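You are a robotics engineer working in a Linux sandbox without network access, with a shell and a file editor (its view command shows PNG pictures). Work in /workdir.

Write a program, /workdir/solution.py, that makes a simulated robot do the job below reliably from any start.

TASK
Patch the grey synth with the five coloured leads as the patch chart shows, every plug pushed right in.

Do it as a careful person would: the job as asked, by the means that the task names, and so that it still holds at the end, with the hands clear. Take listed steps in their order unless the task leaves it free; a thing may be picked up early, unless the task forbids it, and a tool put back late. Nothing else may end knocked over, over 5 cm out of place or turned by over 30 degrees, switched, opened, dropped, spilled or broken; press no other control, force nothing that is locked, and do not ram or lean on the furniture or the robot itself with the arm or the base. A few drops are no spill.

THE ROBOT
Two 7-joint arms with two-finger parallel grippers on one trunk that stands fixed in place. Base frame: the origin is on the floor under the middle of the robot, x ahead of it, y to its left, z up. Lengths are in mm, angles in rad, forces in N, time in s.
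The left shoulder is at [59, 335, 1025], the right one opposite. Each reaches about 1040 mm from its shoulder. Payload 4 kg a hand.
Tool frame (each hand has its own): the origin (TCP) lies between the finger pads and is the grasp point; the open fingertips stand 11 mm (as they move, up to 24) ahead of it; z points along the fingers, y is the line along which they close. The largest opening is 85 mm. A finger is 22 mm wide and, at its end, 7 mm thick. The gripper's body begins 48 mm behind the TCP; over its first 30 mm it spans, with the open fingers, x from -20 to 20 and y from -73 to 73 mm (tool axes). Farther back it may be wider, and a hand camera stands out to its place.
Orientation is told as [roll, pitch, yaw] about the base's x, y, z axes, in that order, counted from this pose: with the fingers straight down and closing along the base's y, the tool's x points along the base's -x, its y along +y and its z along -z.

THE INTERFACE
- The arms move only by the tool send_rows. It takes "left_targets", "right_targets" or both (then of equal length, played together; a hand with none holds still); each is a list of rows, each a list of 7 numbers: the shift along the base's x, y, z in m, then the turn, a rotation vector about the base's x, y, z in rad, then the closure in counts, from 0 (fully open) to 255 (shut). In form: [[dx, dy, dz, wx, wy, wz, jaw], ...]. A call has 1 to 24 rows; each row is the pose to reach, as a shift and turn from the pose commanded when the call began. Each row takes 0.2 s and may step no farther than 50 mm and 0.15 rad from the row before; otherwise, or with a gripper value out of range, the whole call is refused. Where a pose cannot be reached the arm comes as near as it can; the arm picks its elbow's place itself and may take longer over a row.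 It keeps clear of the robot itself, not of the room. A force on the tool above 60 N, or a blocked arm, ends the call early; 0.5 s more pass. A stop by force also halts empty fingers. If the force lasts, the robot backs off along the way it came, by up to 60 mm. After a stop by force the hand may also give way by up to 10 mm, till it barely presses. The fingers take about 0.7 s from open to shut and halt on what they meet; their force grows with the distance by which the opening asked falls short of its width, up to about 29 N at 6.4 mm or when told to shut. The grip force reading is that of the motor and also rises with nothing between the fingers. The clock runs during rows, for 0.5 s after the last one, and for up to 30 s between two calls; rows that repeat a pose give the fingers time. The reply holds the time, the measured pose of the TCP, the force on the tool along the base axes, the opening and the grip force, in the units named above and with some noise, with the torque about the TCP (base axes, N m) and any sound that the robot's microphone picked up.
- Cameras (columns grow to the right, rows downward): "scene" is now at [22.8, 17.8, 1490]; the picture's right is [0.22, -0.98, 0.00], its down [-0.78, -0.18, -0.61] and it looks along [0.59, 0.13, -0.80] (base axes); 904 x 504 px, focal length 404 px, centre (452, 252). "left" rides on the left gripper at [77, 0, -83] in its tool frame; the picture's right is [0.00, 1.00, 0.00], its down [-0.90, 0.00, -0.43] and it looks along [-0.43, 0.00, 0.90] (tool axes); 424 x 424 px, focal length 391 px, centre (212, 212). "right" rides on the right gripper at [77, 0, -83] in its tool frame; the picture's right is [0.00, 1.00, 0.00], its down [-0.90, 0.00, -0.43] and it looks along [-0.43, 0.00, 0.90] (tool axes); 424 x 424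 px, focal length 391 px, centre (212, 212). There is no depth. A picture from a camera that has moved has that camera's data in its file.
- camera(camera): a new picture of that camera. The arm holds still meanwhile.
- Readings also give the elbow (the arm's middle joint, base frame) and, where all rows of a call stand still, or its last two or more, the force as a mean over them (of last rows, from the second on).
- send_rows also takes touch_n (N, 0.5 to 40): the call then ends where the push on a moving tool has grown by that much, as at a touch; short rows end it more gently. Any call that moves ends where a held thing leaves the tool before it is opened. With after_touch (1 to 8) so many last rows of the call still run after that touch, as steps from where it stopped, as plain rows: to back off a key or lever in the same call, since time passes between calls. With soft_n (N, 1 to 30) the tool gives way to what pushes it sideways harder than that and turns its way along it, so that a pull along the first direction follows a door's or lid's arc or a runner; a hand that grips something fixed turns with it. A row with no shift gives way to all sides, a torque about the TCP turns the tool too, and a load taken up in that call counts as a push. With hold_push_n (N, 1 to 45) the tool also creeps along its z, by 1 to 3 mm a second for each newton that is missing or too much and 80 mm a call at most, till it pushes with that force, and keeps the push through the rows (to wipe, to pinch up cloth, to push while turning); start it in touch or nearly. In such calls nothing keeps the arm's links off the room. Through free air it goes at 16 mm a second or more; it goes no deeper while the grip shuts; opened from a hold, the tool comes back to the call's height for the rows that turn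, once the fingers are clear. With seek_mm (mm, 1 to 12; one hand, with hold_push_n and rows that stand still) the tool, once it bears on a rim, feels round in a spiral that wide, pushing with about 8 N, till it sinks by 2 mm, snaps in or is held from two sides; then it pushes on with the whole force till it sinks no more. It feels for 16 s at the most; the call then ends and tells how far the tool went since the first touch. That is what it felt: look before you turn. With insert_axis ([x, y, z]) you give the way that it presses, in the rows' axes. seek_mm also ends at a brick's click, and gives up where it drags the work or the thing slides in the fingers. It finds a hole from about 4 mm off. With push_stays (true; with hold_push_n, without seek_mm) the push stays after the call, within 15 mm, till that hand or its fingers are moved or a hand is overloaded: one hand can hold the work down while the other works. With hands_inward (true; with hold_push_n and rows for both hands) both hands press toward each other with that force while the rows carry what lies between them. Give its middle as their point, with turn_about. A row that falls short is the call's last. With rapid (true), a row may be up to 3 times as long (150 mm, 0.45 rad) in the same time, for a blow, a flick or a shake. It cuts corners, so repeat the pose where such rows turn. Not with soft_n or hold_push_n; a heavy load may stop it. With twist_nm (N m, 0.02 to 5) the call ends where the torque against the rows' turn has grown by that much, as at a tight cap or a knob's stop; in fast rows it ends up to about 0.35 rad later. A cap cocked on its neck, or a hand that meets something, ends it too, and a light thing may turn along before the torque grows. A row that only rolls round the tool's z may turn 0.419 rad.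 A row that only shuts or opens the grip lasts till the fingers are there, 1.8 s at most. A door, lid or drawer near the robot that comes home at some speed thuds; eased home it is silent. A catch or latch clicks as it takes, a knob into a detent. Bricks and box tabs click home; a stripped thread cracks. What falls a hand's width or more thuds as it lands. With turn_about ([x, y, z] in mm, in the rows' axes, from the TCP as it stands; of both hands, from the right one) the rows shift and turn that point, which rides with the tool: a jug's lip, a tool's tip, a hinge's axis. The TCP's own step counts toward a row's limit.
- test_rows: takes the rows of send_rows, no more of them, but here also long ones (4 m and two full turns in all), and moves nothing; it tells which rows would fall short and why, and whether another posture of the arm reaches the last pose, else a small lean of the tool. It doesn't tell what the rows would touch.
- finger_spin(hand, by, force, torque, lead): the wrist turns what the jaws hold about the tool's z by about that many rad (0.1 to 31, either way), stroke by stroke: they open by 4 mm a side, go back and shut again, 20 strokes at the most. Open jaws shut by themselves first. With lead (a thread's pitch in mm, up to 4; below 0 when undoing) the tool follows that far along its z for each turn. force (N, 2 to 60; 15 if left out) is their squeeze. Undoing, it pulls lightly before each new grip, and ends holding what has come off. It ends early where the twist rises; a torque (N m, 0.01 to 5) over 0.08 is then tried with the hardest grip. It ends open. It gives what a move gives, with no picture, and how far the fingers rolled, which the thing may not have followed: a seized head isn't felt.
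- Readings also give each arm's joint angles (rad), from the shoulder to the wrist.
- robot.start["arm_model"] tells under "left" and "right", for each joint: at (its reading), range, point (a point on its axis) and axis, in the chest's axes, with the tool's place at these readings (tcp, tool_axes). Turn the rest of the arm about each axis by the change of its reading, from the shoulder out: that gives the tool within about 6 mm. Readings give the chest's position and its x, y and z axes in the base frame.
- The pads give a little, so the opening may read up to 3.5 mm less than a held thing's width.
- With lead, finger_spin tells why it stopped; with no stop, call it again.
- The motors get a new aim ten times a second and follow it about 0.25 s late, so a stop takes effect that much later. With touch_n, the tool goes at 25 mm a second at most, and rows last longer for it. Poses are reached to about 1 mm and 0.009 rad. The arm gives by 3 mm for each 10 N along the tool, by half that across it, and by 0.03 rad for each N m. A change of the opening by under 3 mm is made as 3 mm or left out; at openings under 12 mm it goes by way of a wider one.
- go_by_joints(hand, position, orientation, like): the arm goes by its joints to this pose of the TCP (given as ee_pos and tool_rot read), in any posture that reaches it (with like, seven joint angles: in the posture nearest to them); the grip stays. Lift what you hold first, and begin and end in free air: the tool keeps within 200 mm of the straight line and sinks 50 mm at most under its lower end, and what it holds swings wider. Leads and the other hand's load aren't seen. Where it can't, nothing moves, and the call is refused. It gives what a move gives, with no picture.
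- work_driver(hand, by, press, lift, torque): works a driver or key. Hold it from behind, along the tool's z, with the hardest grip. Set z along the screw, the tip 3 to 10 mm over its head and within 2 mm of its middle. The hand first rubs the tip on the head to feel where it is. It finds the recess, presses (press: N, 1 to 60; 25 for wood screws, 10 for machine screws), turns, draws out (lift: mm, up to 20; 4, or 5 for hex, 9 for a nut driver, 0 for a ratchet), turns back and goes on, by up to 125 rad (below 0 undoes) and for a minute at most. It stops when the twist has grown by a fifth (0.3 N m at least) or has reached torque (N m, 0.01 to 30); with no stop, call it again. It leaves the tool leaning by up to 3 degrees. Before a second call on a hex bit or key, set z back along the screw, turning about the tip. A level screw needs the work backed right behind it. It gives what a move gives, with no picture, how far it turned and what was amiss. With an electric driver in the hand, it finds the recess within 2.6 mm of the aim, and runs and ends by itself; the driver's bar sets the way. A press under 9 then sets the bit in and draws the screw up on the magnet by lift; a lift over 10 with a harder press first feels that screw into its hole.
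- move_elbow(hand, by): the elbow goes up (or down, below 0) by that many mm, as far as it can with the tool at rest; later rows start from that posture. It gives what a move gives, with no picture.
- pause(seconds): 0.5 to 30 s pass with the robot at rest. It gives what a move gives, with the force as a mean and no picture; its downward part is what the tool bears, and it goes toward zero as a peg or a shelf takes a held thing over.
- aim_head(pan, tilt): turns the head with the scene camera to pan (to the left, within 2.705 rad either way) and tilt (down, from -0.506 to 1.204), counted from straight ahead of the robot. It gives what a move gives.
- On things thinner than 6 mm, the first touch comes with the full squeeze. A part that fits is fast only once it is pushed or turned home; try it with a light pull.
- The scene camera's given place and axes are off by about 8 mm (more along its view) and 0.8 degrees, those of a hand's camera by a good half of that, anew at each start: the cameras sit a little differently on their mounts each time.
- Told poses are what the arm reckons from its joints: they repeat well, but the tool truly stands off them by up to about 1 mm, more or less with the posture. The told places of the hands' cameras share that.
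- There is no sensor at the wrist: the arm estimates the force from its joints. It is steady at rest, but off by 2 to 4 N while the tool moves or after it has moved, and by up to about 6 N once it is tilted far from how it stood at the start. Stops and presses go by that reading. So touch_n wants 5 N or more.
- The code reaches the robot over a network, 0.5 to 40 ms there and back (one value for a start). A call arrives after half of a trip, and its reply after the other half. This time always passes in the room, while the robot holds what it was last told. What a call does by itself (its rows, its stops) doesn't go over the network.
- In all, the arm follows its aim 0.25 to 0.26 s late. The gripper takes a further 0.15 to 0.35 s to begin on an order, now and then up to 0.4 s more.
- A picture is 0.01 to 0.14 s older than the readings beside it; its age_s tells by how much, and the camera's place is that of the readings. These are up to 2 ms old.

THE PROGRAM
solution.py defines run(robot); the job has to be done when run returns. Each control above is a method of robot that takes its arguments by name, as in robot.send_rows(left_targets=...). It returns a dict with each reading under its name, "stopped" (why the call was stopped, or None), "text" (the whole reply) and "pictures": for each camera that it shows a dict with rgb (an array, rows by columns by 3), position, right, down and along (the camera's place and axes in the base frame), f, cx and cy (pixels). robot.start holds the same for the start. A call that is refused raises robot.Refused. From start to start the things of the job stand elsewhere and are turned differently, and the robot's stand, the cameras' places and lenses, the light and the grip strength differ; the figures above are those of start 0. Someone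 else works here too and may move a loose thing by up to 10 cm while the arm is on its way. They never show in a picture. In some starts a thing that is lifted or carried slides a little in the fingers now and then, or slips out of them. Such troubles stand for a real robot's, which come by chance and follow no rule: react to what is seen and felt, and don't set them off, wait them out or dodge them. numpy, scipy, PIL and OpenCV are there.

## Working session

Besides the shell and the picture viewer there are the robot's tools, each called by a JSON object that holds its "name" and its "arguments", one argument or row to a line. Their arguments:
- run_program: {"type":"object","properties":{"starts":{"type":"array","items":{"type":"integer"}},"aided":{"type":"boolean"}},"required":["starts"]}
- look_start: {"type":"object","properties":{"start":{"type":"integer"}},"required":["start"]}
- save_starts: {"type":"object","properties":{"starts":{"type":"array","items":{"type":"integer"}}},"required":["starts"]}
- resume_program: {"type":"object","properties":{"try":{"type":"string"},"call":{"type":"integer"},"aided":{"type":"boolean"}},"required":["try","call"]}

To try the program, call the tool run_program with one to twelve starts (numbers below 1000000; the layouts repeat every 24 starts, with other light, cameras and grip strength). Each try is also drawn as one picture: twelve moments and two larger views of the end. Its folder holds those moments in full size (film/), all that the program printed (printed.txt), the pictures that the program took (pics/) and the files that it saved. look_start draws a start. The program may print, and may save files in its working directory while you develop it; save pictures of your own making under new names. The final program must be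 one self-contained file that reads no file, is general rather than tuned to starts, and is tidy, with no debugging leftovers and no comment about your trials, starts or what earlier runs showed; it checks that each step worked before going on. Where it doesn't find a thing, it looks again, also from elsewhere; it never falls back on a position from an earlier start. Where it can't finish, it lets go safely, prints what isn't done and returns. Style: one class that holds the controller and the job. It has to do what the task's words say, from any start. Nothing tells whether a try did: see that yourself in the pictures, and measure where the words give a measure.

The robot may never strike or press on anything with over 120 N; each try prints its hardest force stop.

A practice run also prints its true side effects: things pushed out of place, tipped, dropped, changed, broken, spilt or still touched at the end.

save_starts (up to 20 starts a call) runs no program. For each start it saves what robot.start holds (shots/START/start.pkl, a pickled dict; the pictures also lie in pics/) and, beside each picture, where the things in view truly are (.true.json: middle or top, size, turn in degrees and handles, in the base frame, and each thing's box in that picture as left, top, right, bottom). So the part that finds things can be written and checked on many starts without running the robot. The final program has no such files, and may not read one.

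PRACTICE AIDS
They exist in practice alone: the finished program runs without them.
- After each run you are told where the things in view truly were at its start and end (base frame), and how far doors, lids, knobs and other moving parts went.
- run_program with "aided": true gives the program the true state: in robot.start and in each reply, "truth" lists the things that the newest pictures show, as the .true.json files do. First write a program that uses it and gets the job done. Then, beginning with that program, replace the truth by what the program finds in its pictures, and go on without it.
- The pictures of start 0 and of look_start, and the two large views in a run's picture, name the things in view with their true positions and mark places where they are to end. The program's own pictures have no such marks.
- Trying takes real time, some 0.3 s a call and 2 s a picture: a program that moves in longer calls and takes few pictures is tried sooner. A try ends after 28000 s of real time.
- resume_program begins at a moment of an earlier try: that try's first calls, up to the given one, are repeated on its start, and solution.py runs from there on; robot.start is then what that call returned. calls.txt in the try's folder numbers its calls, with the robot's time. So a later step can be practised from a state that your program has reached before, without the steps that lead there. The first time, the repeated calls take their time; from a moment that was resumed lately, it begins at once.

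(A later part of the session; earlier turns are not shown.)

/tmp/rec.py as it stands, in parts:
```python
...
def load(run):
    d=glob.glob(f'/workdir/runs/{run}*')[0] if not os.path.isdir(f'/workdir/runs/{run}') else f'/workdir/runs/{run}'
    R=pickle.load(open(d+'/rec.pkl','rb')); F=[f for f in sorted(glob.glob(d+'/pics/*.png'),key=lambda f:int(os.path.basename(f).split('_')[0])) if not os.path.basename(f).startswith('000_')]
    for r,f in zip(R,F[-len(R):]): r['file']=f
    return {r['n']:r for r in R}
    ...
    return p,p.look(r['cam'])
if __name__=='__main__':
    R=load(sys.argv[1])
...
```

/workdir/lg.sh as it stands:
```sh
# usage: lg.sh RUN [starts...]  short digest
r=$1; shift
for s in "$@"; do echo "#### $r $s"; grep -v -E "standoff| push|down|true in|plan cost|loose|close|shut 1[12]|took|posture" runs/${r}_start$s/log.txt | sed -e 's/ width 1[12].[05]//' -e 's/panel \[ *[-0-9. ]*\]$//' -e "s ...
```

```bash
cd /workdir; for s in 0 2 3 4 5; do tail -4 runs/013_start$s/log.txt | cut -c1-200; done; sed -i 's/|took|posture"/|took|posture| front .*True| probe 0 0 . *[45]|^  "/' lg.sh; sh lg.sh 013 0 2 3 4
```

```text
    return sum(other == colour and np.linalg.norm((place - pose)[:2]) < 15 for other, place in self.setbacks)
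                                                   ~~~~~~^~~~~~
ValueError: operands could not be broadcast together with shapes (3,) (6,) 
[517] end 913.1 real 864 elbow -75 9
    return sum(other == colour and np.linalg.norm((place - pose)[:2]) < 15 for other, place in self.setbacks)
                                                   ~~~~~~^~~~~~
ValueError: operands could not be broadcast together with shapes (3,) (6,) 
[330] end 569.2 real 570 elbow -95 4
    return sum(other == colour and np.linalg.norm((place - pose)[:2]) < 15 for other, place in self.setbacks)
                                                   ~~~~~~^~~~~~
ValueError: operands could not be broadcast together with shapes (3,) (6,) 
[495] end 820.1 real 790 elbow -82 7
    return sum(other == colour and np.linalg.norm((place - pose)[:2]) < 15 for other, place in self.setbacks)
                                                   ~~~~~~^~~~~~
ValueError: operands could not be broadcast together with shapes (3,) (6,) 
[285] end 492.7 real 476 elbow -40 6
    return sum(other == colour and np.linalg.norm((place - pose)[:2]) < 15 for other, place in self.setbacks)
                                                   ~~~~~~^~~~~~
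ValueError: operands could not be broadcast together with shapes (3,) (6,) 
[760] end 1351.8 real 1336 elbow -68 9
#### 013 0
[30] panel [676.88  72.24   0.05] [ 1.6   2.44 -0.06  0.    0.01 -0.  ] 41 wall 486 edge 389 
[36] == blue 11 (132, 75, -31) room 35
[66] == white 13 (-39, 70, -18) room 38
[95] == white 6 (-45, 74, 41) room 54
[131] == white 6 (-44, 75, 53) room 53
[155] == white 6 (-43, 76, 57) room 50
[177] == green 5 (-292, -29, -11) room 38
[212] == yellow 7 (16, 116, -3) room 0
[214] drag plan 0.21 pinch (13, 177, -6) 0.0 to (-100, 218, -59) plug to (-48, 184, -57)
[216] drag plan 0.21 pinch (13, 177, -7) 0.0 to (-100, 217, -61) plug to (-48, 183, -57)
[223] pinch 2.7
[236] == yellow 7 (-45, 173, -35) room 46
[265] == yellow 4 (57, 134, -44) room 0
[267] drag plan 0.94 pinch (-24, 172, -85) 0.0 to (-104, 168, -100) plug to (-16, 154, -81)
[271] drag plan 0.94 pinch (-22, 173, -84) 0.0 to (-102, 169, -101) plug to (-15, 154, -80)
[278] pinch 3.1
[293] == yellow 4 (-9, 167, -89) room 11
[297] drag plan 0.48 pinch (-52, 168, -92) 0.0 to (-71, 208, -53) plug to (-38, 182, -51)
[301] drag plan 0.5 pinch (-51, 168, -92) 0.0 to (-70, 208, -53) plug to (-37, 182, -51)
[306] pinch 2.3
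[321] == yellow 4 (-33, 196, -87) room 47
[354] == red 0 (-212, 19, 35) room 35
[385] == red 9 (-256, 33, 54) room 100
[414] == green None (-121, 109, 73) room 1
[414] drag plan 2.44 pinch (56, 107, -15) 0.26 to (90, 77, -10) plug to (-90, 115, 86)
[416] drag plan 2.44 pinch (50, 110, -9) 0.26 to (92, 94, -15) plug to (-88, 115, 85)
[422] pinch 2.7
[435] == green 10 (38, 230, 138) room 53
[435] drag plan 0.43 pinch (69, 195, -39) 0.0 to (110, 214, -80) plug to (63, 221, 98)
[437] drag plan 0.43 pinch (69, 195, -40) 0.0 to (110, 214, -80) plug to (63, 221, 98)
[442] pinch 2.7
[455] == green 10 (67, 228, 125) room 58
[487] == blue 3 (153, 93, -58) room 29
[517] == white 6 (-48, 66, 56) room 0
Traceback (most recent call last):
ValueError: operands could not be broadcast together with shapes (3,) (6,) 
[517] end 913.1 real 864 elbow -75 9
#### 013 2
[28] panel [693.65  59.9    0.25] [-3.24 -0.6   6.61  0.01 -0.01  0.01] 39 wall 488 edge 394 
[34] == green 10 (-248, -75, -10) room 36
[66] == green None (-167, 13, 41) room 63
[66] drag plan 0.89 pinch (-137, 49, 35) 0.26 to (-131, 93, 17) plug to (-148, 50, 22)
[68] drag plan 1.07 pinch (-141, 44, 36) 0.26 to (-179, 67, -18) plug to (-169, 27, -14)
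[75] pinch 2.8
[88] == green 5 (-166, -8, 12) room 80
[88] drag plan 0.73 pinch (-154, 43, 21) 0.26 to (-131, 81, 30) plug to (-152, 34, 23)
[90] drag plan 0.95 pinch (-156, 38, 14) 0.26 to (-120, 65, 38) plug to (-148, 27, 36)
[97] pinch 2.8
[110] == green 5 (-148, 28, 42) room 54
[128]  probe 0 0 [ 1.57 -0.28 -0.57] [-8.6  1.2  2.2] roll 0.0
[133]  probe 0 2.2 [0.36 0.58 2.51] [-11.9  -0.4   2.8] roll 0.0
[138]  probe 0 -2.2 [ 1.1   0.02 -1.17] [-9.4  0.9  3.2] roll 0.0
[141]  probe 2 0 [ 0.44  4.12 -0.07] [-9.6 -0.5  3. ] roll 0.0
[146]  probe -2 0 [ 4.28 -0.81 -0.59] [-4.1 -2.  -1.2] roll 0.0
[158] == blue 11 (141, 134, -3) room 37
[189] == blue None (109, 124, -80) room 11
[189] drag plan 1.0 pinch (58, 134, -80) 0.0 to (38, 212, -33) plug to (66, 168, -32)
[191] drag plan 0.99 pinch (59, 134, -80) 0.0 to (39, 212, -33) plug to (67, 168, -32)
[196] pinch 2.3
[209] == blue 3 (51, 190, -101) room 45
[247] == blue 3 (50, 187, -99) room 42
[276] == white 13 (-64, 109, -31) room 35
[292]  probe 0 0 [ 0.62  0.74 -0.25] [-10.2   0.7   2.5] roll 0.0
[295]  probe 0 2.2 [0.4  1.37 1.99] [-9.4 -0.5  2.4] roll 0.0
[300]  probe 0 -2.2 [ 1.75 -0.28 -2.44] [-9.5  2.1  2.8] roll 0.0
[305]  probe 2 0 [ 0.45  3.02 -0.32] [-10.    0.2   1.5] roll 0.0
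[309]  probe -2 0 [ 4.39 -1.04 -2.35] [-4.4 -1.7 -0.8] roll 0.0
[328] == white 13 (-63, 110, -24) room 15
Traceback (most recent call last):
ValueError: operands could not be broadcast together with shapes (3,) (6,) 
[330] end 569.2 real 570 elbow -95 4
#### 013 3
[26] panel [622.18 104.22  -0.17] [ 6.33  0.51 -6.42  0.01 -0.01  0.01] 39 wall 486 edge 338 
[34] == red 9 (-66, 83, 6) room 24
[57] == white 13 (5, 69, 7) room 36
[80] == red 9 (-64, 83, 9) room 26
[107] == red 0 (-114, 83, 45) room 63
[136] == yellow 7 (51, 88, 11) room 34
[150]  probe 0 0 [ 0.71  0.02 -0.82] [-12.5   1.2   4. ] roll 0.52
[155]  probe 0 2.2 [0.81 0.23 2.2 ] [-9.3  1.1  2.8] roll 0.52
[160]  probe 0 -2.2 [ 4.76 -2.24 -2.49] [-3.3  0.1  4.2] roll 0.52
[171] == blue 11 (138, 73, 16) room 35
[192] == blue 11 (141, 73, 11) room 28
[210]  probe 0 0 [ 0.49  0.13 -0.49] [-8.8  1.8  2.6] roll 0.0
[213]  probe 0 2.2 [0.43 0.1  1.98] [-11.6   3.    3.9] roll 0.0
[218]  probe 0 -2.2 [ 0.87  0.91 -3.72] [-12.    2.4   1.4] roll 0.0
[223]  probe 2 0 [ 0.77  2.47 -0.56] [-11.    0.6   3.8] roll 0.0
[228]  probe -2 0 [ 5.07 -2.95 -0.47] [-4.1  3.3  0.9] roll 0.0
[239] == white 13 (7, 69, 13) room 34
[260] == yellow 4 (35, 96, -13) room 12
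[262] drag plan 1.49 pinch (-64, 176, 73) 0.0 to (-18, 111, 58) plug to (99, 62, -67)
[264] drag plan 1.52 pinch (-64, 174, 67) 0.0 to (-18, 108, 52) plug to (99, 63, -69)
[271] pinch 1.6
[284] == yellow 4 (60, 36, -5) room 8
[284] drag plan 1.99 pinch (-13, 138, -88) 0.0 to (-51, 162, -95) plug to (33, 68, -42)
[288] drag plan 2.04 pinch (-10, 140, -85) 0.0 to (-48, 164, -92) plug to (34, 69, -41)
[295] pinch 1.2
[310] == yellow 4 (36, 95, -7) room 12
[312] drag plan 2.04 pinch (-14, 172, -81) 0.0 to (-51, 146, -108) plug to (28, 102, -61)
[316] drag plan 2.1 pinch (-17, 175, -84) 0.0 to (-41, 136, -111) plug to (42, 91, -61)
[321] pinch 1.9
[336] == white 13 (-45, 59, 9) room 4
[344] == white 13 (-45, 58, 10) room 4
[352] == green 10 (-170, 126, 31) room 32
[370]  probe 0 0 [0.77 0.78 0.63] [-11.7   2.3   3.3] roll 0.0
[374]  probe 0 2.2 [0.69 0.36 1.73] [-10.3   2.5   5. ] roll 0.0
[379]  probe 0 -2.2 [ 0.92 -0.53 -1.24] [-10.1   4.8   3.8] roll 0.0
[383]  probe 2 0 [ 0.8   2.98 -0.71] [-10.5   1.4   4.5] roll 0.0
[388]  probe -2 0 [ 4.69 -2.41 -0.34] [-4.7  0.8 -0.6] roll 0.0
[399] == green 5 (-167, 140, 85) room 53
[427] == yellow None (31, 98, -5) room 5
[427] drag plan 1.99 pinch (-17, 166, 86) 0.0 to (-41, 128, 55) plug to (35, 93, -65)
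[429] drag plan 2.0 pinch (-19, 166, 86) 0.0 to (-43, 128, 55) plug to (34, 95, -67)
[434] pinch 1.9
[447] == yellow 4 (35, 94, -12) room 4
[449] not found again
[455] == yellow None (34, 94, -12) room 4
[461] == blue 3 (180, 37, -36) room 96
[495] == yellow None (31, 121, -17) room 4
Traceback (most recent call last):
ValueError: operands could not be broadcast together with shapes (3,) (6,) 
[495] end 820.1 real 790 elbow -82 7
#### 013 4
[22] panel [674.52 129.09  -0.07] [10.01 -3.8  -3.04 -0.01 -0.01  0.01] 38 wall 477 edge 341 
[30] == white 13 (33, 177, -10) room 38
[57] == white 6 (-8, 149, 81) room 28
[84] == red 0 (-90, 176, -4) room 31
[113] == red 9 (-27, 154, -84) room 85
[144] == green 10 (-129, 142, 9) room 25
[173] == yellow 7 (198, 6, 20) room 35
[203] == yellow None (123, 51, -61) room 0
[203] drag plan 1.29 pinch (61, 89, -55) 0.0 to (-18, 95, -73) plug to (51, 77, -76)
[205] drag plan 1.28 pinch (61, 89, -56) 0.0 to (-19, 95, -74) plug to (51, 77, -76)
[212] pinch 2.8
[227] == blue 11 (4, 122, 11) room 10
[229] drag plan 0.32 pinch (18, 213, 9) 0.0 to (-60, 304, -24) plug to (-21, 220, -25)
[231] drag plan 0.32 pinch (20, 217, 10) 0.0 to (-58, 308, -23) plug to (-19, 220, -24)
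[238] pinch 2.8
[251] == blue 11 (-13, 223, -29) room 10
[253] drag plan 0.31 pinch (-57, 303, -26) 0.0 to (-177, 312, -63) plug to (-92, 277, -68)
[256]    NOT ARRIVED [337.74 229.65 855.63  -0.52   0.     0.35] [345.6  228.5  862.9   -0.49   0.     0.35] [-0.22  0.21 -0.55  2.53  0.48  0.1  -0.28] [140.1, 354.0, 1437.2]
[257] drag plan 0.52 pinch (-53, 295, -28) 0.0 to (-166, 257, -83) plug to (-85, 249, -85)
[264] pinch 2.8
[267]    NOT ARRIVED [430.34 313.85 768.3   -1.52   0.     0.  ] [428.4  292.9  773.7   -1.47   0.01  -0.01] [-0.34  0.72 -0.64  2.1   0.84  0.58  0.56] [317.0, 428.9, 1343.1]
[267]    stalled [-1.   0.5 -0.1] 2.8
[270]    NOT ARRIVED [427.22 291.87 920.    -1.47   0.    -0.01] [427.   287.4  845.9   -1.48   0.03  -0.01] [-0.45  0.58 -0.81  2.05  0.65  0.76  0.71] [261.0, 436.0, 1379.0]
[279] == blue None (-69, 228, -54) room 10
[285] == blue None (-69, 228, -54) room 10
Traceback (most recent call last):
ValueError: operands could not be broadcast together with shapes (3,) (6,) 
[285] end 492.7 real 476 elbow -40 6
```

```bash
cd /workdir && sed -i 's/|^  "/"/' lg.sh; cat > seg.sh <<'E'
# usage: seg.sh RUN_startN from to
awk -v a=$2 -v b=$3 '{ if (match($0,/\[[0-9]+\]/)) n=substr($0,RSTART+1,RLENGTH-2)+0; if (n>=a && n<=b) print }' runs/$1/log.txt | grep -v -E "plan cost|posture|took" | cut -c1-${4:-210}
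E
sh seg.sh 013_start0 66 177; echo; sh seg.sh 013_start3 34 107
```

```text
[66] loose R(-213, 19, 24) R(-252, 35, 24) Y(58, 117, -3) Y(16, 115, -3) G(-334, -37, -11) G(-292, -29, -11) B(167, 93, -54) W(-39, 70, -18) W(-79, 56, -17)
[66] == white 13 (-39, 70, -18) room 38
[68] close (-39, 71, -18) 1.0 room 37
[73] down [-0.26 -0.09  0.16  0.    0.    0.  ] [0.8 0.3 0.5]
[75] shut 12.0
[78]    true in hand [ 1.75  0.46 21.67] -86.0 110
[78] front [-3.1 -1.1] tilt 0.26 width 12.0 True panel [ 0.18 -0.14 -0.01]
[84]  probe 0 0 [ 4.76 -0.78 -0.58] [-4.   1.7 -0.2] roll 0.0
[85]  push 18 [14.5  -0.74 -0.39] [-6.9  2.4  0.6]
[95] loose R(-213, 18, 24) R(-252, 35, 24) Y(16, 115, -2) Y(58, 117, -3) G(-334, -37, -11) G(-292, -29, -11) B(178, 82, -58) W(-45, 74, 41)
[95] == white 6 (-45, 74, 41) room 54
[97] close (-45, 74, 42) 1.0 room 54
[102] down [-0.28  0.28  0.26 -0.   -0.01 -0.  ] [0.5 0.7 0.2]
[104] shut 12.0
[107]    true in hand [ 1.4  -0.54 21.75] -89.0 109
[107] front [-3.2 -1.4] tilt 0.26 width 12.0 True panel [0.12 0.35 0.01]
[113]  probe 0 0 [ 5.51 -0.48 -0.18] [-3.6  0.8 -0.4] roll 0.0
[114]  push 18 [10.31 -0.2  -0.59] [-13.9   2.6   2.4]
[115]  push 20.5 [10.5  -0.11 -0.56] [-17.3   2.9   2.2]
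[131] loose R(-213, 19, 24) R(-251, 36, 24) Y(17, 116, -3) Y(58, 117, -3) G(-334, -37, -11) G(-292, -29, -11) B(178, 81, -58) W(-44, 75, 53)
[131] == white 6 (-44, 75, 53) room 53
[133] close (-44, 76, 52) 1.0 room 51
[138] down [ 0.12 -0.13  0.26 -0.   -0.    0.01] [-1.8  0.   1.7]
[140] shut 12.0
[143]    true in hand [ 1.48 -0.05 20.37] -87.0 103
[143] front [-2.8 -2.7] tilt 0.27 width 12.0 True panel [-0.06 -0.16  0.01]
[155] loose R(-213, 18, 24) R(-252, 36, 24) Y(58, 117, -3) Y(16, 115, -3) G(-334, -37, -11) G(-293, -29, -11) B(178, 81, -58) W(-43, 76, 57)
[155] == white 6 (-43, 76, 57) room 50
[157] close (-43, 76, 57) 1.0 room 48
[160] down [ 0.45  0.26 -0.04  0.   -0.   -0.  ] [ 0.4 -1.   0.4]
[162] shut 12.0
[165]    true in hand [ 1.44  0.17 20.15] -87.0 103
[165] front [-2.6 -2.5] tilt 0.26 width 12.0 True panel [-0.07  0.11 -0.01]
[177] loose R(-213, 18, 24) R(-251, 35, 24) Y(58, 118, -3) Y(16, 115, -3) G(-334, -37, -11) G(-292, -29, -11) B(178, 81, -59) W(-41, 77, 60)
[177] == green 5 (-292, -29, -11) room 38

[34] loose R(-108, 92, 11) R(-66, 83, 6) Y(52, 88, 9) Y(92, 79, 12) G(-200, 149, 34) G(-170, 126, 31) B(138, 74, 16) B(179, 62, 16) W(-36, 75, 8) W(6, 69, 8)
[34] == red 9 (-66, 83, 6) room 24
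[36] close (-66, 84, 7) 0.99 room 24
[41] down [ 0.21 -0.38  0.86  0.   -0.   -0.  ] [-2.2 -0.7  2.1]
[43] shut 12.1
[46]    true in hand [-0.49 -1.26 22.16] -100.0 110
[46] front [-2.3 -9.3] tilt 0.26 width 12.1 True panel [-0.18 -0.67 -0.02]
[57] loose R(-64, 82, 9) R(-110, 89, 16) Y(51, 88, 11) Y(92, 79, 12) G(-201, 148, 34) G(-170, 126, 31) B(138, 74, 16) B(178, 63, 16) W(-37, 75, 9) W(5, 69, 7)
[57] == white 13 (5, 69, 7) room 36
[59] close (6, 71, 8) 1.0 room 36
[64] down [-0.53 -0.5   1.06  0.    0.    0.  ] [-0.6 -1.1  3.1]
[66] shut 12.1
[69]    true in hand [ 1.74 -2.59 22.28] -99.0 110
[69] front [-3. nan] tilt 0.26 width 12.1 True panel [0.2  0.   0.02]
[80] loose R(-64, 83, 9) R(-110, 89, 17) Y(51, 89, 11) Y(92, 79, 12) G(-201, 148, 34) G(-170, 126, 30) B(178, 63, 16) B(138, 74, 16) W(8, 69, 12) W(-32, 76, 16)
[80] == red 9 (-64, 83, 9) room 26
[82] close (-64, 84, 9) 1.0 room 26
[87] down [ 0.47 -0.4   0.46  0.    0.   -0.  ] [-1.5  0.   4.3]
[89] shut 12.1
[92]    true in hand [ 0.25 -1.78 21.99] -99.0 110
[92] front [-1.6 -0.1] tilt 0.26 width 12.1 True panel [-0.36  0.32  0.01]
[96]  probe 0 0 [ 4.59 -2.32 -0.14] [-3.1  2.7  1.6] roll 0.0
[97]  push 18 [14.24 -2.57 -0.14] [-6.2  4.   1.2]
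[107] loose R(-114, 83, 45) Y(51, 88, 11) Y(92, 79, 11) G(-201, 148, 35) G(-170, 126, 31) B(138, 74, 16) B(179, 62, 16) W(8, 69, 12) W(-31, 76, 17)
[107] == red 0 (-114, 83, 45) room 63
```

```bash
cd /workdir && sh seg.sh 013_start2 110 150; sh seg.sh 013_start2 209 328
```

```text
[110] loose R(-152, 110, -25) R(-173, 95, -32) Y(-13, 113, -37) Y(21, 138, -37) G(-148, 28, 42) B(141, 135, -4) B(99, 132, -3) W(-64, 109, -30) W(306, -90, 72)
[110] == green 5 (-148, 28, 42) room 54
[112] close (-148, 28, 42) 0.99 room 42
[115] down [ 0.39 -0.4  -0.26  0.    0.    0.  ] [ 0.1 -1.2  0.8]
[117] shut 12.0
[122]    true in hand [ 2.51 -0.12 25.59] 100.0 94
[122] front [0.1 0.5] tilt 0.52 width 11.5 True panel [-0.14 -0.03  0.01]
[128]  probe 0 0 [ 1.57 -0.28 -0.57] [-8.6  1.2  2.2] roll 0.0
[133]  probe 0 2.2 [0.36 0.58 2.51] [-11.9  -0.4   2.8] roll 0.0
[138]  probe 0 -2.2 [ 1.1   0.02 -1.17] [-9.4  0.9  3.2] roll 0.0
[141]  probe 2 0 [ 0.44  4.12 -0.07] [-9.6 -0.5  3. ] roll 0.0
[146]  probe -2 0 [ 4.28 -0.81 -0.59] [-4.1 -2.  -1.2] roll 0.0
[147]  push 18 [10.06 -0.94 -0.67] [-13.1  -1.5   0.3]
[148]  push 20.5 [14.25 -0.9  -0.58] [-10.8  -2.   -1. ]
[209] loose R(-152, 110, -25) R(-174, 95, -32) Y(-13, 113, -37) Y(21, 138, -38) B(51, 190, -101) W(-64, 109, -30) W(-99, 88, -30)
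[209] == blue 3 (51, 190, -101) room 45
[211] close (50, 190, -101) 0.99 room 44
[215] down [ 0.15  0.19 -0.04 -0.01  0.01 -0.01] [ 1.9 -0.8  2.3]
[217] shut 12.0
[220]    true in hand [ 1.4   0.07 21.02] 142.0 111
[220] front [ 6.3 -0.5] tilt 0.25 width 12.0 True panel [-0.01  0.14  0.02]
[226]  probe 0 0 [ 4.7  -0.99 -0.53] [-4.4  0.3  1.5] roll 0.0
[227]  push 18 [10.15 -0.69 -0.52] [-12.6   1.2   3.3]
[228]  push 20.5 [11.86 -0.76 -0.52] [-15.2   0.9   4.1]
[229]  push 23 [12.32 -0.86 -0.59] [-17.8   0.9   4.8]
[247] loose R(-152, 110, -25) R(-173, 95, -32) Y(21, 138, -38) Y(-13, 112, -37) B(50, 187, -99) W(-64, 109, -30) W(-99, 88, -30)
[247] == blue 3 (50, 187, -99) room 42
[249] close (49, 187, -99) 1.0 room 41
[254] down [ 0.05 -0.84 -0.14 -0.    0.   -0.  ] [0.5 0.8 0.5]
[256] shut 12.0
[259]    true in hand [ 0.37 -0.7  21.21] 126.0 110
[259] front [4.5 0.6] tilt 0.26 width 12.0 True panel [ 0.16 -0.08  0.02]
[265]  probe 0 0 [ 4.74 -1.19 -0.64] [-5.  0.  0.] roll 0.0
[266]  push 18 [14.16 -1.06 -0.7 ] [-7.8  0.1 -0.1]
[276] loose R(-152, 110, -25) R(-174, 95, -32) Y(-13, 113, -37) Y(21, 138, -38) W(-64, 109, -31) W(-99, 88, -30)
[276] == white 13 (-64, 109, -31) room 35
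[278] close (-64, 109, -30) 1.0 room 37
[281] down [-0.16  0.51 -0.04 -0.    0.   -0.  ] [-0.8  0.  -0.1]
[283] shut 12.0
[286]    true in hand [ 1.18 -0.55 20.85] -76.0 110
[286] front [-3.1 -1.8] tilt 0.26 width 12.0 True panel [-0.01  0.07  0.  ]
[292]  probe 0 0 [ 0.62  0.74 -0.25] [-10.2   0.7   2.5] roll 0.0
[295]  probe 0 2.2 [0.4  1.37 1.99] [-9.4 -0.5  2.4] roll 0.0
[300]  probe 0 -2.2 [ 1.75 -0.28 -2.44] [-9.5  2.1  2.8] roll 0.0
[305]  probe 2 0 [ 0.45  3.02 -0.32] [-10.    0.2   1.5] roll 0.0
[309]  probe -2 0 [ 4.39 -1.04 -2.35] [-4.4 -1.7 -0.8] roll 0.0
[310]  push 18 [ 9.49 -1.16 -1.93] [-14.4   0.    0.9]
[311]  push 20.5 [10.51 -1.05 -1.73] [-16.5   0.1   1.3]
[312]  push 23 [10.93 -0.9  -1.73] [-19.4   0.4   2.4]
[328] loose R(-152, 110, -25) R(-173, 95, -33) Y(21, 138, -37) Y(-10, 112, -34) W(-63, 110, -24) W(-81, 96, -34)
[328] == white 13 (-63, 110, -24) room 15
```

```bash
cd /workdir && cat > pushes.py <<'E'
import re,sys,glob
for f in sorted(sum((glob.glob(f'runs/{r}_start*/log.txt') for r in sys.argv[1:]),[])):
    cur=None; out=[]
    for l in open(f):
        m=re.search(r'== (\w+) (\w+)',l)
        if m: cur=[m[1][0]+m[2]]; out.append(cur)
        m=re.search(r' push (\S+) \[([^]]*)\] \[([^]]*)\]',l)
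        if m:
            a=[float(x) for x in m[2].split()]; b=[float(x) for x in m[3].split()]
            cur.append(f'{a[0]:.1f}/{-b[0]:.0f}')
    print(f.split('/')[1],' | '.join(' '.join(c) for c in out if len(c)>1))
E
python3 pushes.py 010 011 012 013
```

```text
010_start0 y7 10.1/11 14.4/8 | g10 14.2/6 | y4 14.7/6 | b11 10.2/16 14.9/13 | w13 14.2/7 | r0 15.2/7
010_start1 w13 13.8/6 | w6 14.7/6 | r9 14.6/6 | r0 15.3/7
010_start13 r0 14.5/7 | r9 13.3/9 | w13 14.3/6 | y7 14.4/9 | g10 14.5/7 | y4 14.4/6
010_start8 r9 14.6/5 | b11 13.8/6
011_start0 y7 14.3/8 | g10 14.5/7 | y4 14.9/7 | b11 14.3/6 | w13 14.3/7 | r0 14.4/5 | r9 14.4/6 | b3 14.5/7
011_start13 r0 14.5/8 | r9 13.8/10 | w13 14.5/5 | y7 14.3/6 | g10 14.3/7 | y4 14.5/6 | w6 14.2/6 | b11 22.2/-9 25.5/-12 28.3/-9 29.7/-8 32.9/-9 35.4/-10 11.8/13 11.9/17 14.4/16 16.9/17 19.6/16 21.5/17 10.9/14 13.2/15 15.5/14 18.2/13 20.3/14 23.8/15 10.1/16 12.2/16 15.0/16 16.2/16 19.1/15 20.8/16 10.7/14 12.5/14 14.4/15 17.9/14 19.8/16 22.3/14 17.0/2 19.5/2 21.6/2 23.8/3 24.5/8 24.6/14 10.8/15 12.5/14 13.9/17 16.9/13 20.3/13 22.1/14 11.5/12 11.5/16 14.5/17 16.6/18 10.6/14 13.0/13 15.5/14 16.9/16 19.4/14 23.3/13 10.5/14 12.6/15 16.0/12 17.8/14 20.5/14 23.9/12 14.5/5 18.4/3 21.1/4 24.0/4 25.7/4 26.0/9 10.6/16 13.2/15 15.6/17 18.1/17 19.9/17 22.9/15 12.1/14 14.4/16 18.4/8 18.6/15 21.5/13 24.3/15 10.0/15 10.3/18 11.3/18 10.6/17 13.2/16 16.3/15 18.2/16 20.0/16 22.8/14
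012_start0 y7 13.9/7 | g10 14.6/5 | y4 14.2/7 | b11 14.2/7 | w13 10.9/15 15.0/12 | r0 10.9/11 14.8/10 | r9 10.6/13 14.7/10 | b3 14.5/6 | g5 8.8/15 11.4/16 15.7/12
012_start13 r0 14.4/7 | r9 14.6/5 | w13 10.9/13 14.8/12 | y7 14.5/7 | y4 14.5/6 | b11 14.2/6 | w6 11.7/9 15.6/5 | g10 13.8/5 | b3 13.7/7 | g5 14.8/9
013_start0 b11 10.4/12 14.6/10 | w13 14.5/7 | w6 10.3/14 10.5/17 | g5 14.0/7 | y7 14.0/7 | y4 14.8/7 | r0 10.6/11 14.6/9 | r9 14.5/7 | g10 11.1/10 15.6/8 | b3 10.8/14 14.6/11
013_start1 w13 14.2/6 | w6 14.5/7 | r9 14.8/6 | r0 11.8/10 15.8/8 | y7 14.8/9 | g10 13.9/6 | b3 14.5/7 | b11 10.7/12 14.3/11 | y4 11.1/13 15.1/10 | g5 11.4/13 15.9/8
013_start2 g10 10.4/14 14.6/11 | g5 10.1/13 14.2/11 | b11 10.5/12 11.0/14 15.0/12 | b3 10.2/13 11.9/15 12.3/18 | b3 14.2/8 | w13 9.5/14 10.5/16 10.9/19
013_start3 r9 14.2/6 | r0 13.7/6 | y7 14.6/6 | b11 14.6/6 | g10 14.8/7 | g5 15.3/7 | b3 14.1/6
013_start4 w13 13.7/6 | w6 14.9/7 | r0 13.4/7 | r9 13.7/6 | g10 14.6/8 | y7 14.0/5
013_start5 r9 13.8/8 | r0 13.9/6 | y4 13.9/6 | y7 14.6/8 | w13 10.4/12 14.5/10 | b11 14.2/8 | w6 14.2/8 | g5 13.9/8 | g10 14.3/6 | b3 5.7/24 | b3 5.8/23
```

```bash
cd /workdir && sh lg.sh 013 1 5 | grep -v -E "front|probe 0 0 . *[45]" | cut -c1-150
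```

```text
#### 013 1
[24] panel [678.27 101.2   -0.16] [ 2.23  1.33 -6.45 -0.    0.    0.  ] 46 wall 491 edge 390 
[32] == white 13 (24, 93, -21) room 27
[61] == white 6 (-5, 71, 46) room 54
[82] == white 6 (-5, 72, 51) room 53
[111] == red 9 (-101, 102, 1) room 37
[142] == red 0 (-139, 94, 52) room 84
[172] == yellow 7 (65, 91, 12) room 35
[201] == green 10 (-255, 24, 14) room 37
[232] == blue 3 (201, 71, 5) room 35
[259] == blue 11 (159, 97, -71) room 26
[287] == yellow 4 (71, 87, -65) room 17
[319] == green 5 (-154, 106, 74) room 39
[350] inspect w13:-3.1 w6:3.5 r9:-0.9 r0:-1.1 y7:-0.6 g10:-0.5 b3:-1.0 b11:-0.9 y4:-0.7 g5:-1.2
[352] end 621.0 real 611 elbow -90 10
#### 013 5
[28] panel [720.37 144.86  -0.17] [ 3.28 -1.6  -3.99 -0.    0.    0.  ] 34 wall 497 edge 380 
[34] == red 9 (-32, 100, 10) room 32
[57] == red 9 (-33, 99, 13) room 35
[86] == red 0 (-100, 72, 35) room 67
[115] == yellow 4 (124, 106, 6) room 34
[142] == yellow 7 (158, 94, -58) room 71
[175] == white 13 (73, 114, -12) room 35
[203] == blue 11 (244, 4, 15) room 36
[230] == white None (26, 88, 54) room 13
[230] drag plan 1.5 pinch (142, 168, 91) 0.0 to (168, 131, 109) plug to (33, 91, 74)
[232] drag plan 1.51 pinch (146, 169, 100) 0.0 to (172, 132, 117) plug to (33, 91, 74)
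[239] pinch 2.4
[254] == white 6 (41, 99, 58) room 7
[256] drag plan 1.46 pinch (94, 133, 65) 0.0 to (162, 90, 106) plug to (101, 102, 101)
[258] drag plan 1.34 pinch (90, 130, 61) 0.0 to (158, 88, 105) plug to (102, 101, 103)
[265] pinch 2.4
[278] == white 6 (94, 106, 82) room 20
[309] == green 5 (-139, 185, 2) room 37
[337] == green None (-102, 166, 100) room 11
[337] drag plan 0.85 pinch (-36, 155, 94) 0.0 to (29, 201, 65) plug to (-34, 178, 70)
[339] drag plan 0.85 pinch (-36, 157, 94) 0.0 to (29, 203, 65) plug to (-34, 180, 70)
[346] pinch 2.8
[361] == green 10 (-17, 185, 96) room 53
[392] == blue 3 (218, 68, -58) room 63
[417] == blue 3 (215, 66, -62) room 73
[442] == blue 3 (211, 65, -64) room 69
[467] == blue 3 (207, 64, -67) room 66
[491] == blue 3 (205, 64, -68) room 63
[516] == blue 3 (202, 63, -68) room 62
[539] == blue 3 (201, 61, -68) room 60
[564] == blue 3 (199, 60, -68) room 59
[589] == blue 3 (197, 60, -67) room 58
[614] == blue 3 (195, 59, -69) room 57
[639] == blue 3 (193, 58, -67) room 56
[658]  probe 0 0 [ 2.24  0.59 -0.67] [-8.2  1.5  2.3] roll 0.0
[663]  probe 0 2.2 [2.32 0.51 2.69] [-10.9   1.7   4.4] roll 0.0
[668]  probe 0 -2.2 [ 2.27  0.3  -2.29] [-7.8  1.8  1. ] roll 0.0
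[673]  probe 2 0 [ 2.53  2.07 -0.72] [-8.6  1.   2.2] roll 0.0
[677]  probe -2 0 [ 2.24 -2.18 -0.56] [-8.8  2.2  1.7] roll 0.0
[682]  probe 0 4.4 [3.98 1.82 4.53] [-6.6 -0.6  2.7] roll 0.0
[699] == blue 3 (192, 57, -66) room 54
[718]  probe 0 0 [2.41 0.2  0.13] [-8.7  2.3  2.7] roll 0.0
[723]  probe 0 2.2 [2.99 1.19 2.91] [-7.9  1.2  3.1] roll 0.0
[726]  probe 0 -2.2 [ 2.44  0.28 -2.43] [-9.5  2.1  2.7] roll 0.0
[731]  probe 2 0 [ 2.56  2.65 -0.99] [-8.5  0.5  1.7] roll 0.0
[736]  probe -2 0 [ 2.15 -1.91  0.21] [-9.1  1.3  2.3] roll 0.0
[741]  probe 0 4.4 [3.97 1.58 4.55] [-5.7  0.1  1.8] roll 0.0
[760] == blue 3 (190, 56, -65) room 53
Traceback (most recent call last):
  File "solution.py", line 1113, in run
    try: p.run()
         ~~~~~^^
  File "solution.py", line 1062, in run
    self.patch_all()
    ~~~~~~~~~~~~~~^^
  File "solution.py", line 1054, in patch_all
    elif self.place(*step):
         ~~~~~~~~~~^^^^^^^
  File "solution.py", line 1015, in place
    return self.drag(plug)
           ~~~~~~~~~^^^^^^
  File "solution.py", line 847, in drag
    poses = self.plan_drag(plug)
  File "solution.py", line 775, in plan_drag
    for grasp, price, cord, fixed in self.pinches(plug):
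                                     ~~~~~~~~~~~~^^^^^^
  File "solution.py", line 767, in pinches
    yield grasp, cost + self.failures(plug.colour, grasp), cord[:index + 1], fixed
                        ~~~~~~~~~~~~~^^^^^^^^^^^^^^^^^^^^
  File "solution.py", line 652, in failures
    return sum(other == colour and np.linalg.norm((place - pose)[:2]) < 15 for other, place in self.setbacks)
  File "solution.py", line 652, in <genexpr>
    return sum(other == colour and np.linalg.norm((place - pose)[:2]) < 15 for other, place in self.setbacks)
                                                   ~~~~~~^~~~~~
ValueError: operands could not be broadcast together with shapes (3,) (6,) 
[760] end 1351.8 real 1336 elbow -68 9
```

```bash
cd /workdir && for s in 0 1 2 3 4 5; do grep -A1 "true in hand" runs/013_start$s/log.txt | grep -v "^--" | sed -e 's/true in hand//' -e 's/width.*//' | paste - - | awk -v s=$s '{print s, $0}' | tr -s ' \t' ' ' | awk '{ if ($0 !~ / (109|110|111) \[[0-9]+\] front . *-?[01]\.[0-9]* +-?[01]\.[0-9]* *\]/) print }'; done; sh seg.sh 013_start5 392 417
```

```text
0 [78] [ 1.75 0.46 21.67] -86.0 110 [78] front [-3.1 -1.1] tilt 0.26 
0 [107] [ 1.4 -0.54 21.75] -89.0 109 [107] front [-3.2 -1.4] tilt 0.26 
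0 [143] [ 1.48 -0.05 20.37] -87.0 103 [143] front [-2.8 -2.7] tilt 0.27 
0 [165] [ 1.44 0.17 20.15] -87.0 103 [165] front [-2.6 -2.5] tilt 0.26 
0 [367] [ 2.86 -0.11 25.58] -87.0 95 [367] front [-0.3 0.1] tilt 0.53 
0 [469] [ 0.61 -0.48 21.39] -98.0 109 [469] front [-2. -0.6] tilt 0.27 
1 [44] [ 3.93 0.14 21.58] -99.0 110 [44] front [-2.2 -0. ] tilt 0.26 
1 [71] [ 2.25 0.78 21.81] -103.0 110 [71] front [-2.9 -8. ] tilt 0.26 
1 [330] [ 1.67 0.45 22.01] -107.0 110 [330] front [-2.1 -0.8] tilt 0.26 
2 [122] [ 2.51 -0.12 25.59] 100.0 94 [122] front [0.1 0.5] tilt 0.52 
2 [220] [ 1.4 0.07 21.02] 142.0 111 [220] front [ 6.3 -0.5] tilt 0.25 
2 [259] [ 0.37 -0.7 21.21] 126.0 110 [259] front [4.5 0.6] tilt 0.26 
2 [286] [ 1.18 -0.55 20.85] -76.0 110 [286] front [-3.1 -1.8] tilt 0.26 
3 [46] [-0.49 -1.26 22.16] -100.0 110 [46] front [-2.3 -9.3] tilt 0.26 
3 [69] [ 1.74 -2.59 22.28] -99.0 110 [69] front [-3. nan] tilt 0.26 
3 [146] [-0.71 -1.76 21.52] -99.0 110 [146] front [-2. -0.1] tilt 0.26 
3 [181] [ 0.99 -1.61 22.33] -99.0 110 [181] front [-2.2 -9.1] tilt 0.26 
3 [204] [ 1.78 -1.61 21.68] -98.0 110 [204] front [-2. -0.2] tilt 0.26 
3 [249] [ 2.27 -2.57 22.64] -99.0 110 [249] front [-2.5 -8.9] tilt 0.26 
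3 [364] [ 1.43 -1.19 21.72] -98.0 110 [364] front [-1.9 -9.3] tilt 0.25 
3 [410] [ 0.41 -2.03 21.42] -102.0 110 [410] front [-2.1 -0.7] tilt 0.26 
3 [476] [ 0.15 -1.02 21.73] -93.0 110 [476] front [-2.2 -0.5] tilt 0.26 
4 [40] [ 2.24 -0.48 21.79] -94.0 110 [40] front [-2.5 -0.2] tilt 0.26 
4 [67] [ 1.11 -0.36 22.23] -99.0 109 [67] front [-3.6 -1.2] tilt 0.26 
5 [46] [ 0.26 0.69 21.13] -101.0 111 [46] front [-2. -9.7] tilt 0.26 
5 [67] [ 0.75 -0.1 21.89] -101.0 110 [67] front [-1.9 -9.5] tilt 0.26 
5 [98] [ 1.99 1.02 21.81] -107.0 110 [98] front [-1.5 -9.1] tilt 0.26 
5 [185] [ 0.8 0.46 21.59] -100.0 110 [185] front [-2.7 -0.2] tilt 0.26 
5 [214] [ 1.27 0.34 21.37] -101.0 110 [214] front [-1.4 -9.5] tilt 0.26 
5 [290] [ 0.58 0.73 21.54] -106.0 109 [290] front [-2.6 -1.2] tilt 0.26 
5 [375] [ 0.35 0.61 21.05] -112.0 110 [375] front [-2.2 -1.8] tilt 0.26 
5 [405] [ 0.19 0.75 21.01] -96.0 110 [405] front [-2.1 -9.4] tilt 0.26 
5 [430] [ 0.35 0.42 19.94] -100.0 101 [430] front [-2.6 nan] tilt 0.27 
5 [455] [ 0.9 0.68 19.16] -100.0 95 [455] front [-2.9 nan] tilt 0.26 
5 [479] [ 0.35 -0.16 18.71] -100.0 94 [479] front [-3.1 nan] tilt 0.26 
5 [504] [ 1.77 0.64 18.21] -100.0 93 [504] front [-2.4 nan] tilt 0.26 
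5 [527] [ 1.14 0.37 18.05] -100.0 94 [527] front [-2.9 nan] tilt 0.26 
5 [552] [-0.58 0.26 18.15] -100.0 92 [552] front [-3.2 nan] tilt 0.26 
5 [577] [ 0.78 0.75 18.8 ] -100.0 93 [577] front [-2.8 nan] tilt 0.26 
5 [602] [ 1.67 -0.15 17.99] -100.0 93 [602] front [-2.5 nan] tilt 0.26 
5 [627] [ 1.32 0.69 18.58] -100.0 92 [627] front [-2.4 nan] tilt 0.26 
5 [652] [ 5.08 0.53 21.38] -100.0 83 [652] front [-0.8 nan] tilt 0.39 
5 [712] [ 5.01 -0.14 20.81] -101.0 83 [712] front [-0.8 nan] tilt 0.39 
[392] loose B(218, 68, -58)
[392] == blue 3 (218, 68, -58) room 63
[394] close (217, 67, -58) 0.99 room 63
[399] down [ 0.6  -0.48  0.16 -0.   -0.    0.  ] [-1.1 -0.5  2.3]
[401] shut 12.0
[405]    true in hand [ 0.19  0.75 21.01] -96.0 110
[405] front [-2.1 -9.4] tilt 0.26 width 12.0 True panel [ 0.13  0.36 -0.  ]
[417] loose B(215, 66, -62)
[417] == blue 3 (215, 66, -62) room 73
```

```bash
cd /workdir && python3 rec.py 013_start0 3 1.0 97 133 157 107 143 165; cp v/a.png v/b.png;  python3 rec.py 013_start5 3 1.0 392 394 410 652 260 275
```

```text
(no output)
```

View /workdir/v/b.png

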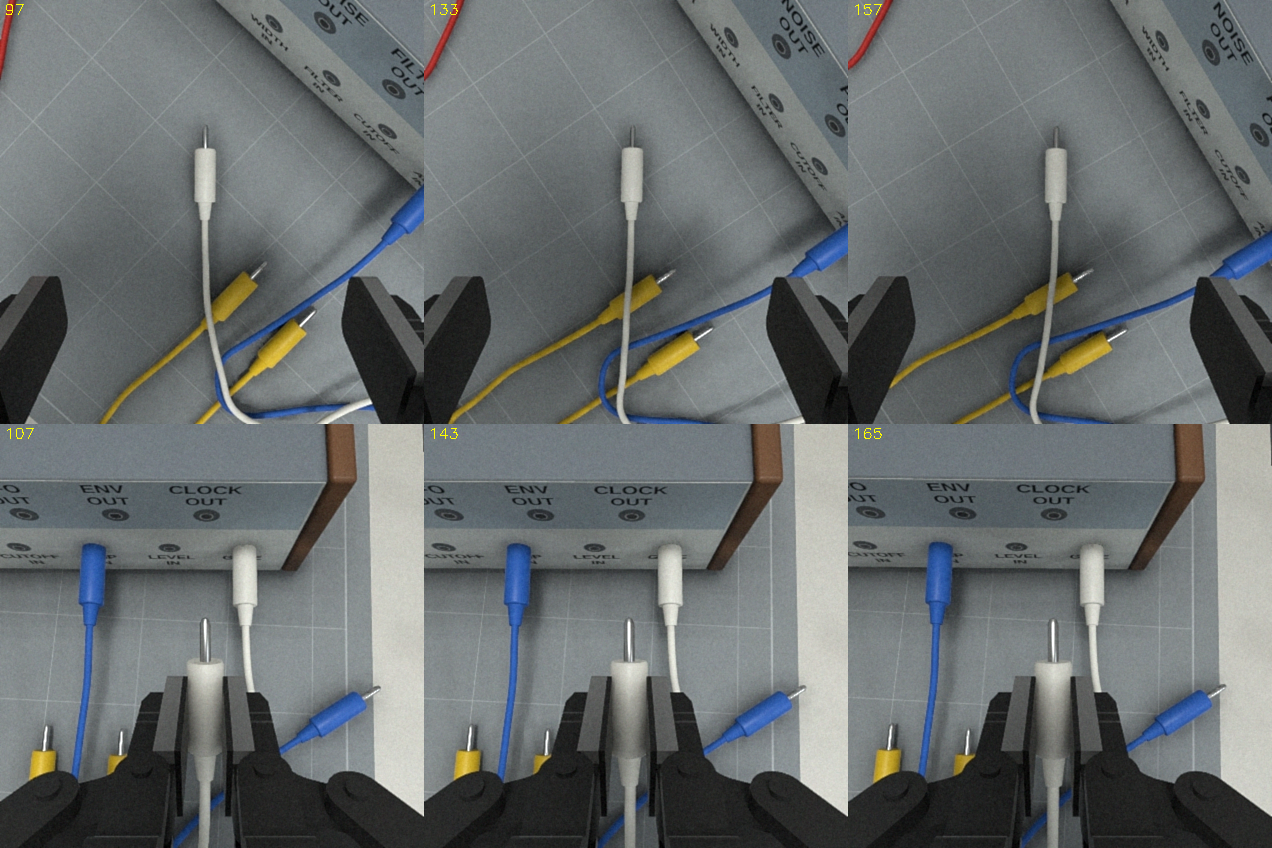

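View /workdir/v/a.png

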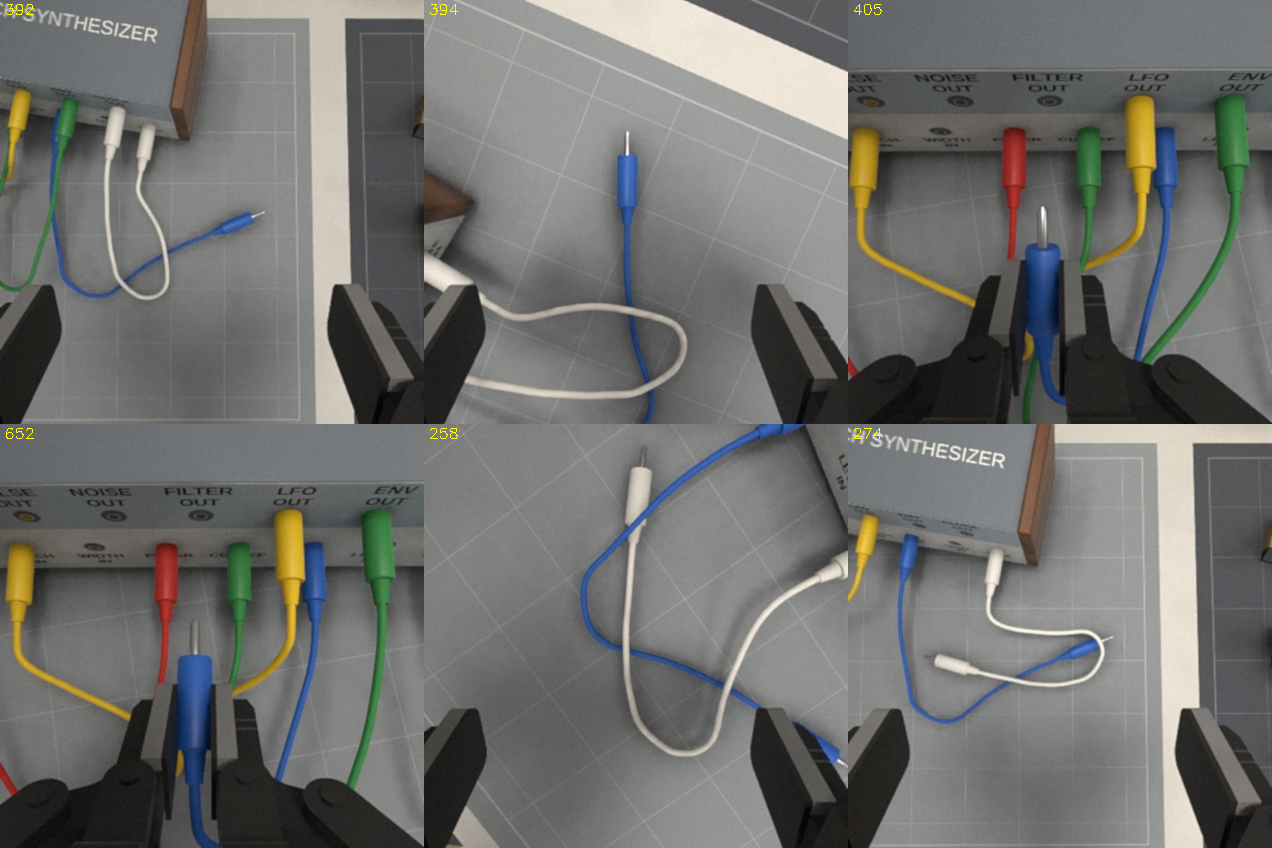

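```bash
cd /workdir && cat > hands.py <<'E'
import rec,glob,cv2,numpy as np,re
from solution import *
def items(*runs):
    for d in sorted(sum((glob.glob(f'/workdir/runs/{r}*') for r in runs),[])):
        run=d.split('/')[-1]; R=rec.load(run); log=open(d+'/log.txt').read().split('\n'); col=None
        for l in log:
            m=re.search(r'== (\w+)',l)
            if m: col=m[1]
            m=re.match(r'\[(\d+)\] front.* tilt (\S+)',l)
            if m: yield run,int(m[1]),col,float(m[2]),R[int(m[1])]
if __name__=='__main__':
    want={('013_start0',107),('013_start0',143),('013_start3',46),('013_start3',69),('013_start3',364),('013_start3',146),('013_start5',405),('013_start5',455),('013_start5',652),('013_start2',220),('013_start2',122),('013_start1',71)}
    ims=[]
    for run,n,col,tilt,r in items('013'):
        if (run,n) in want:
            im=cv2.resize(cv2.imread(r['file'])[170:400,165:245],None,fx=2.6,fy=2.6,interpolation=cv2.INTER_CUBIC)
            im=(255*(im/255)**0.7).astype(np.uint8); cv2.putText(im,run[-1]+':'+str(n),(4,14),0,0.5,(0,255,255),1); ims.append(im)
    cv2.imwrite('v/a.png',np.vstack([np.hstack(ims[:6]),np.hstack(ims[6:12])]))
E
python3 hands.py
```

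```text
(no output)
```

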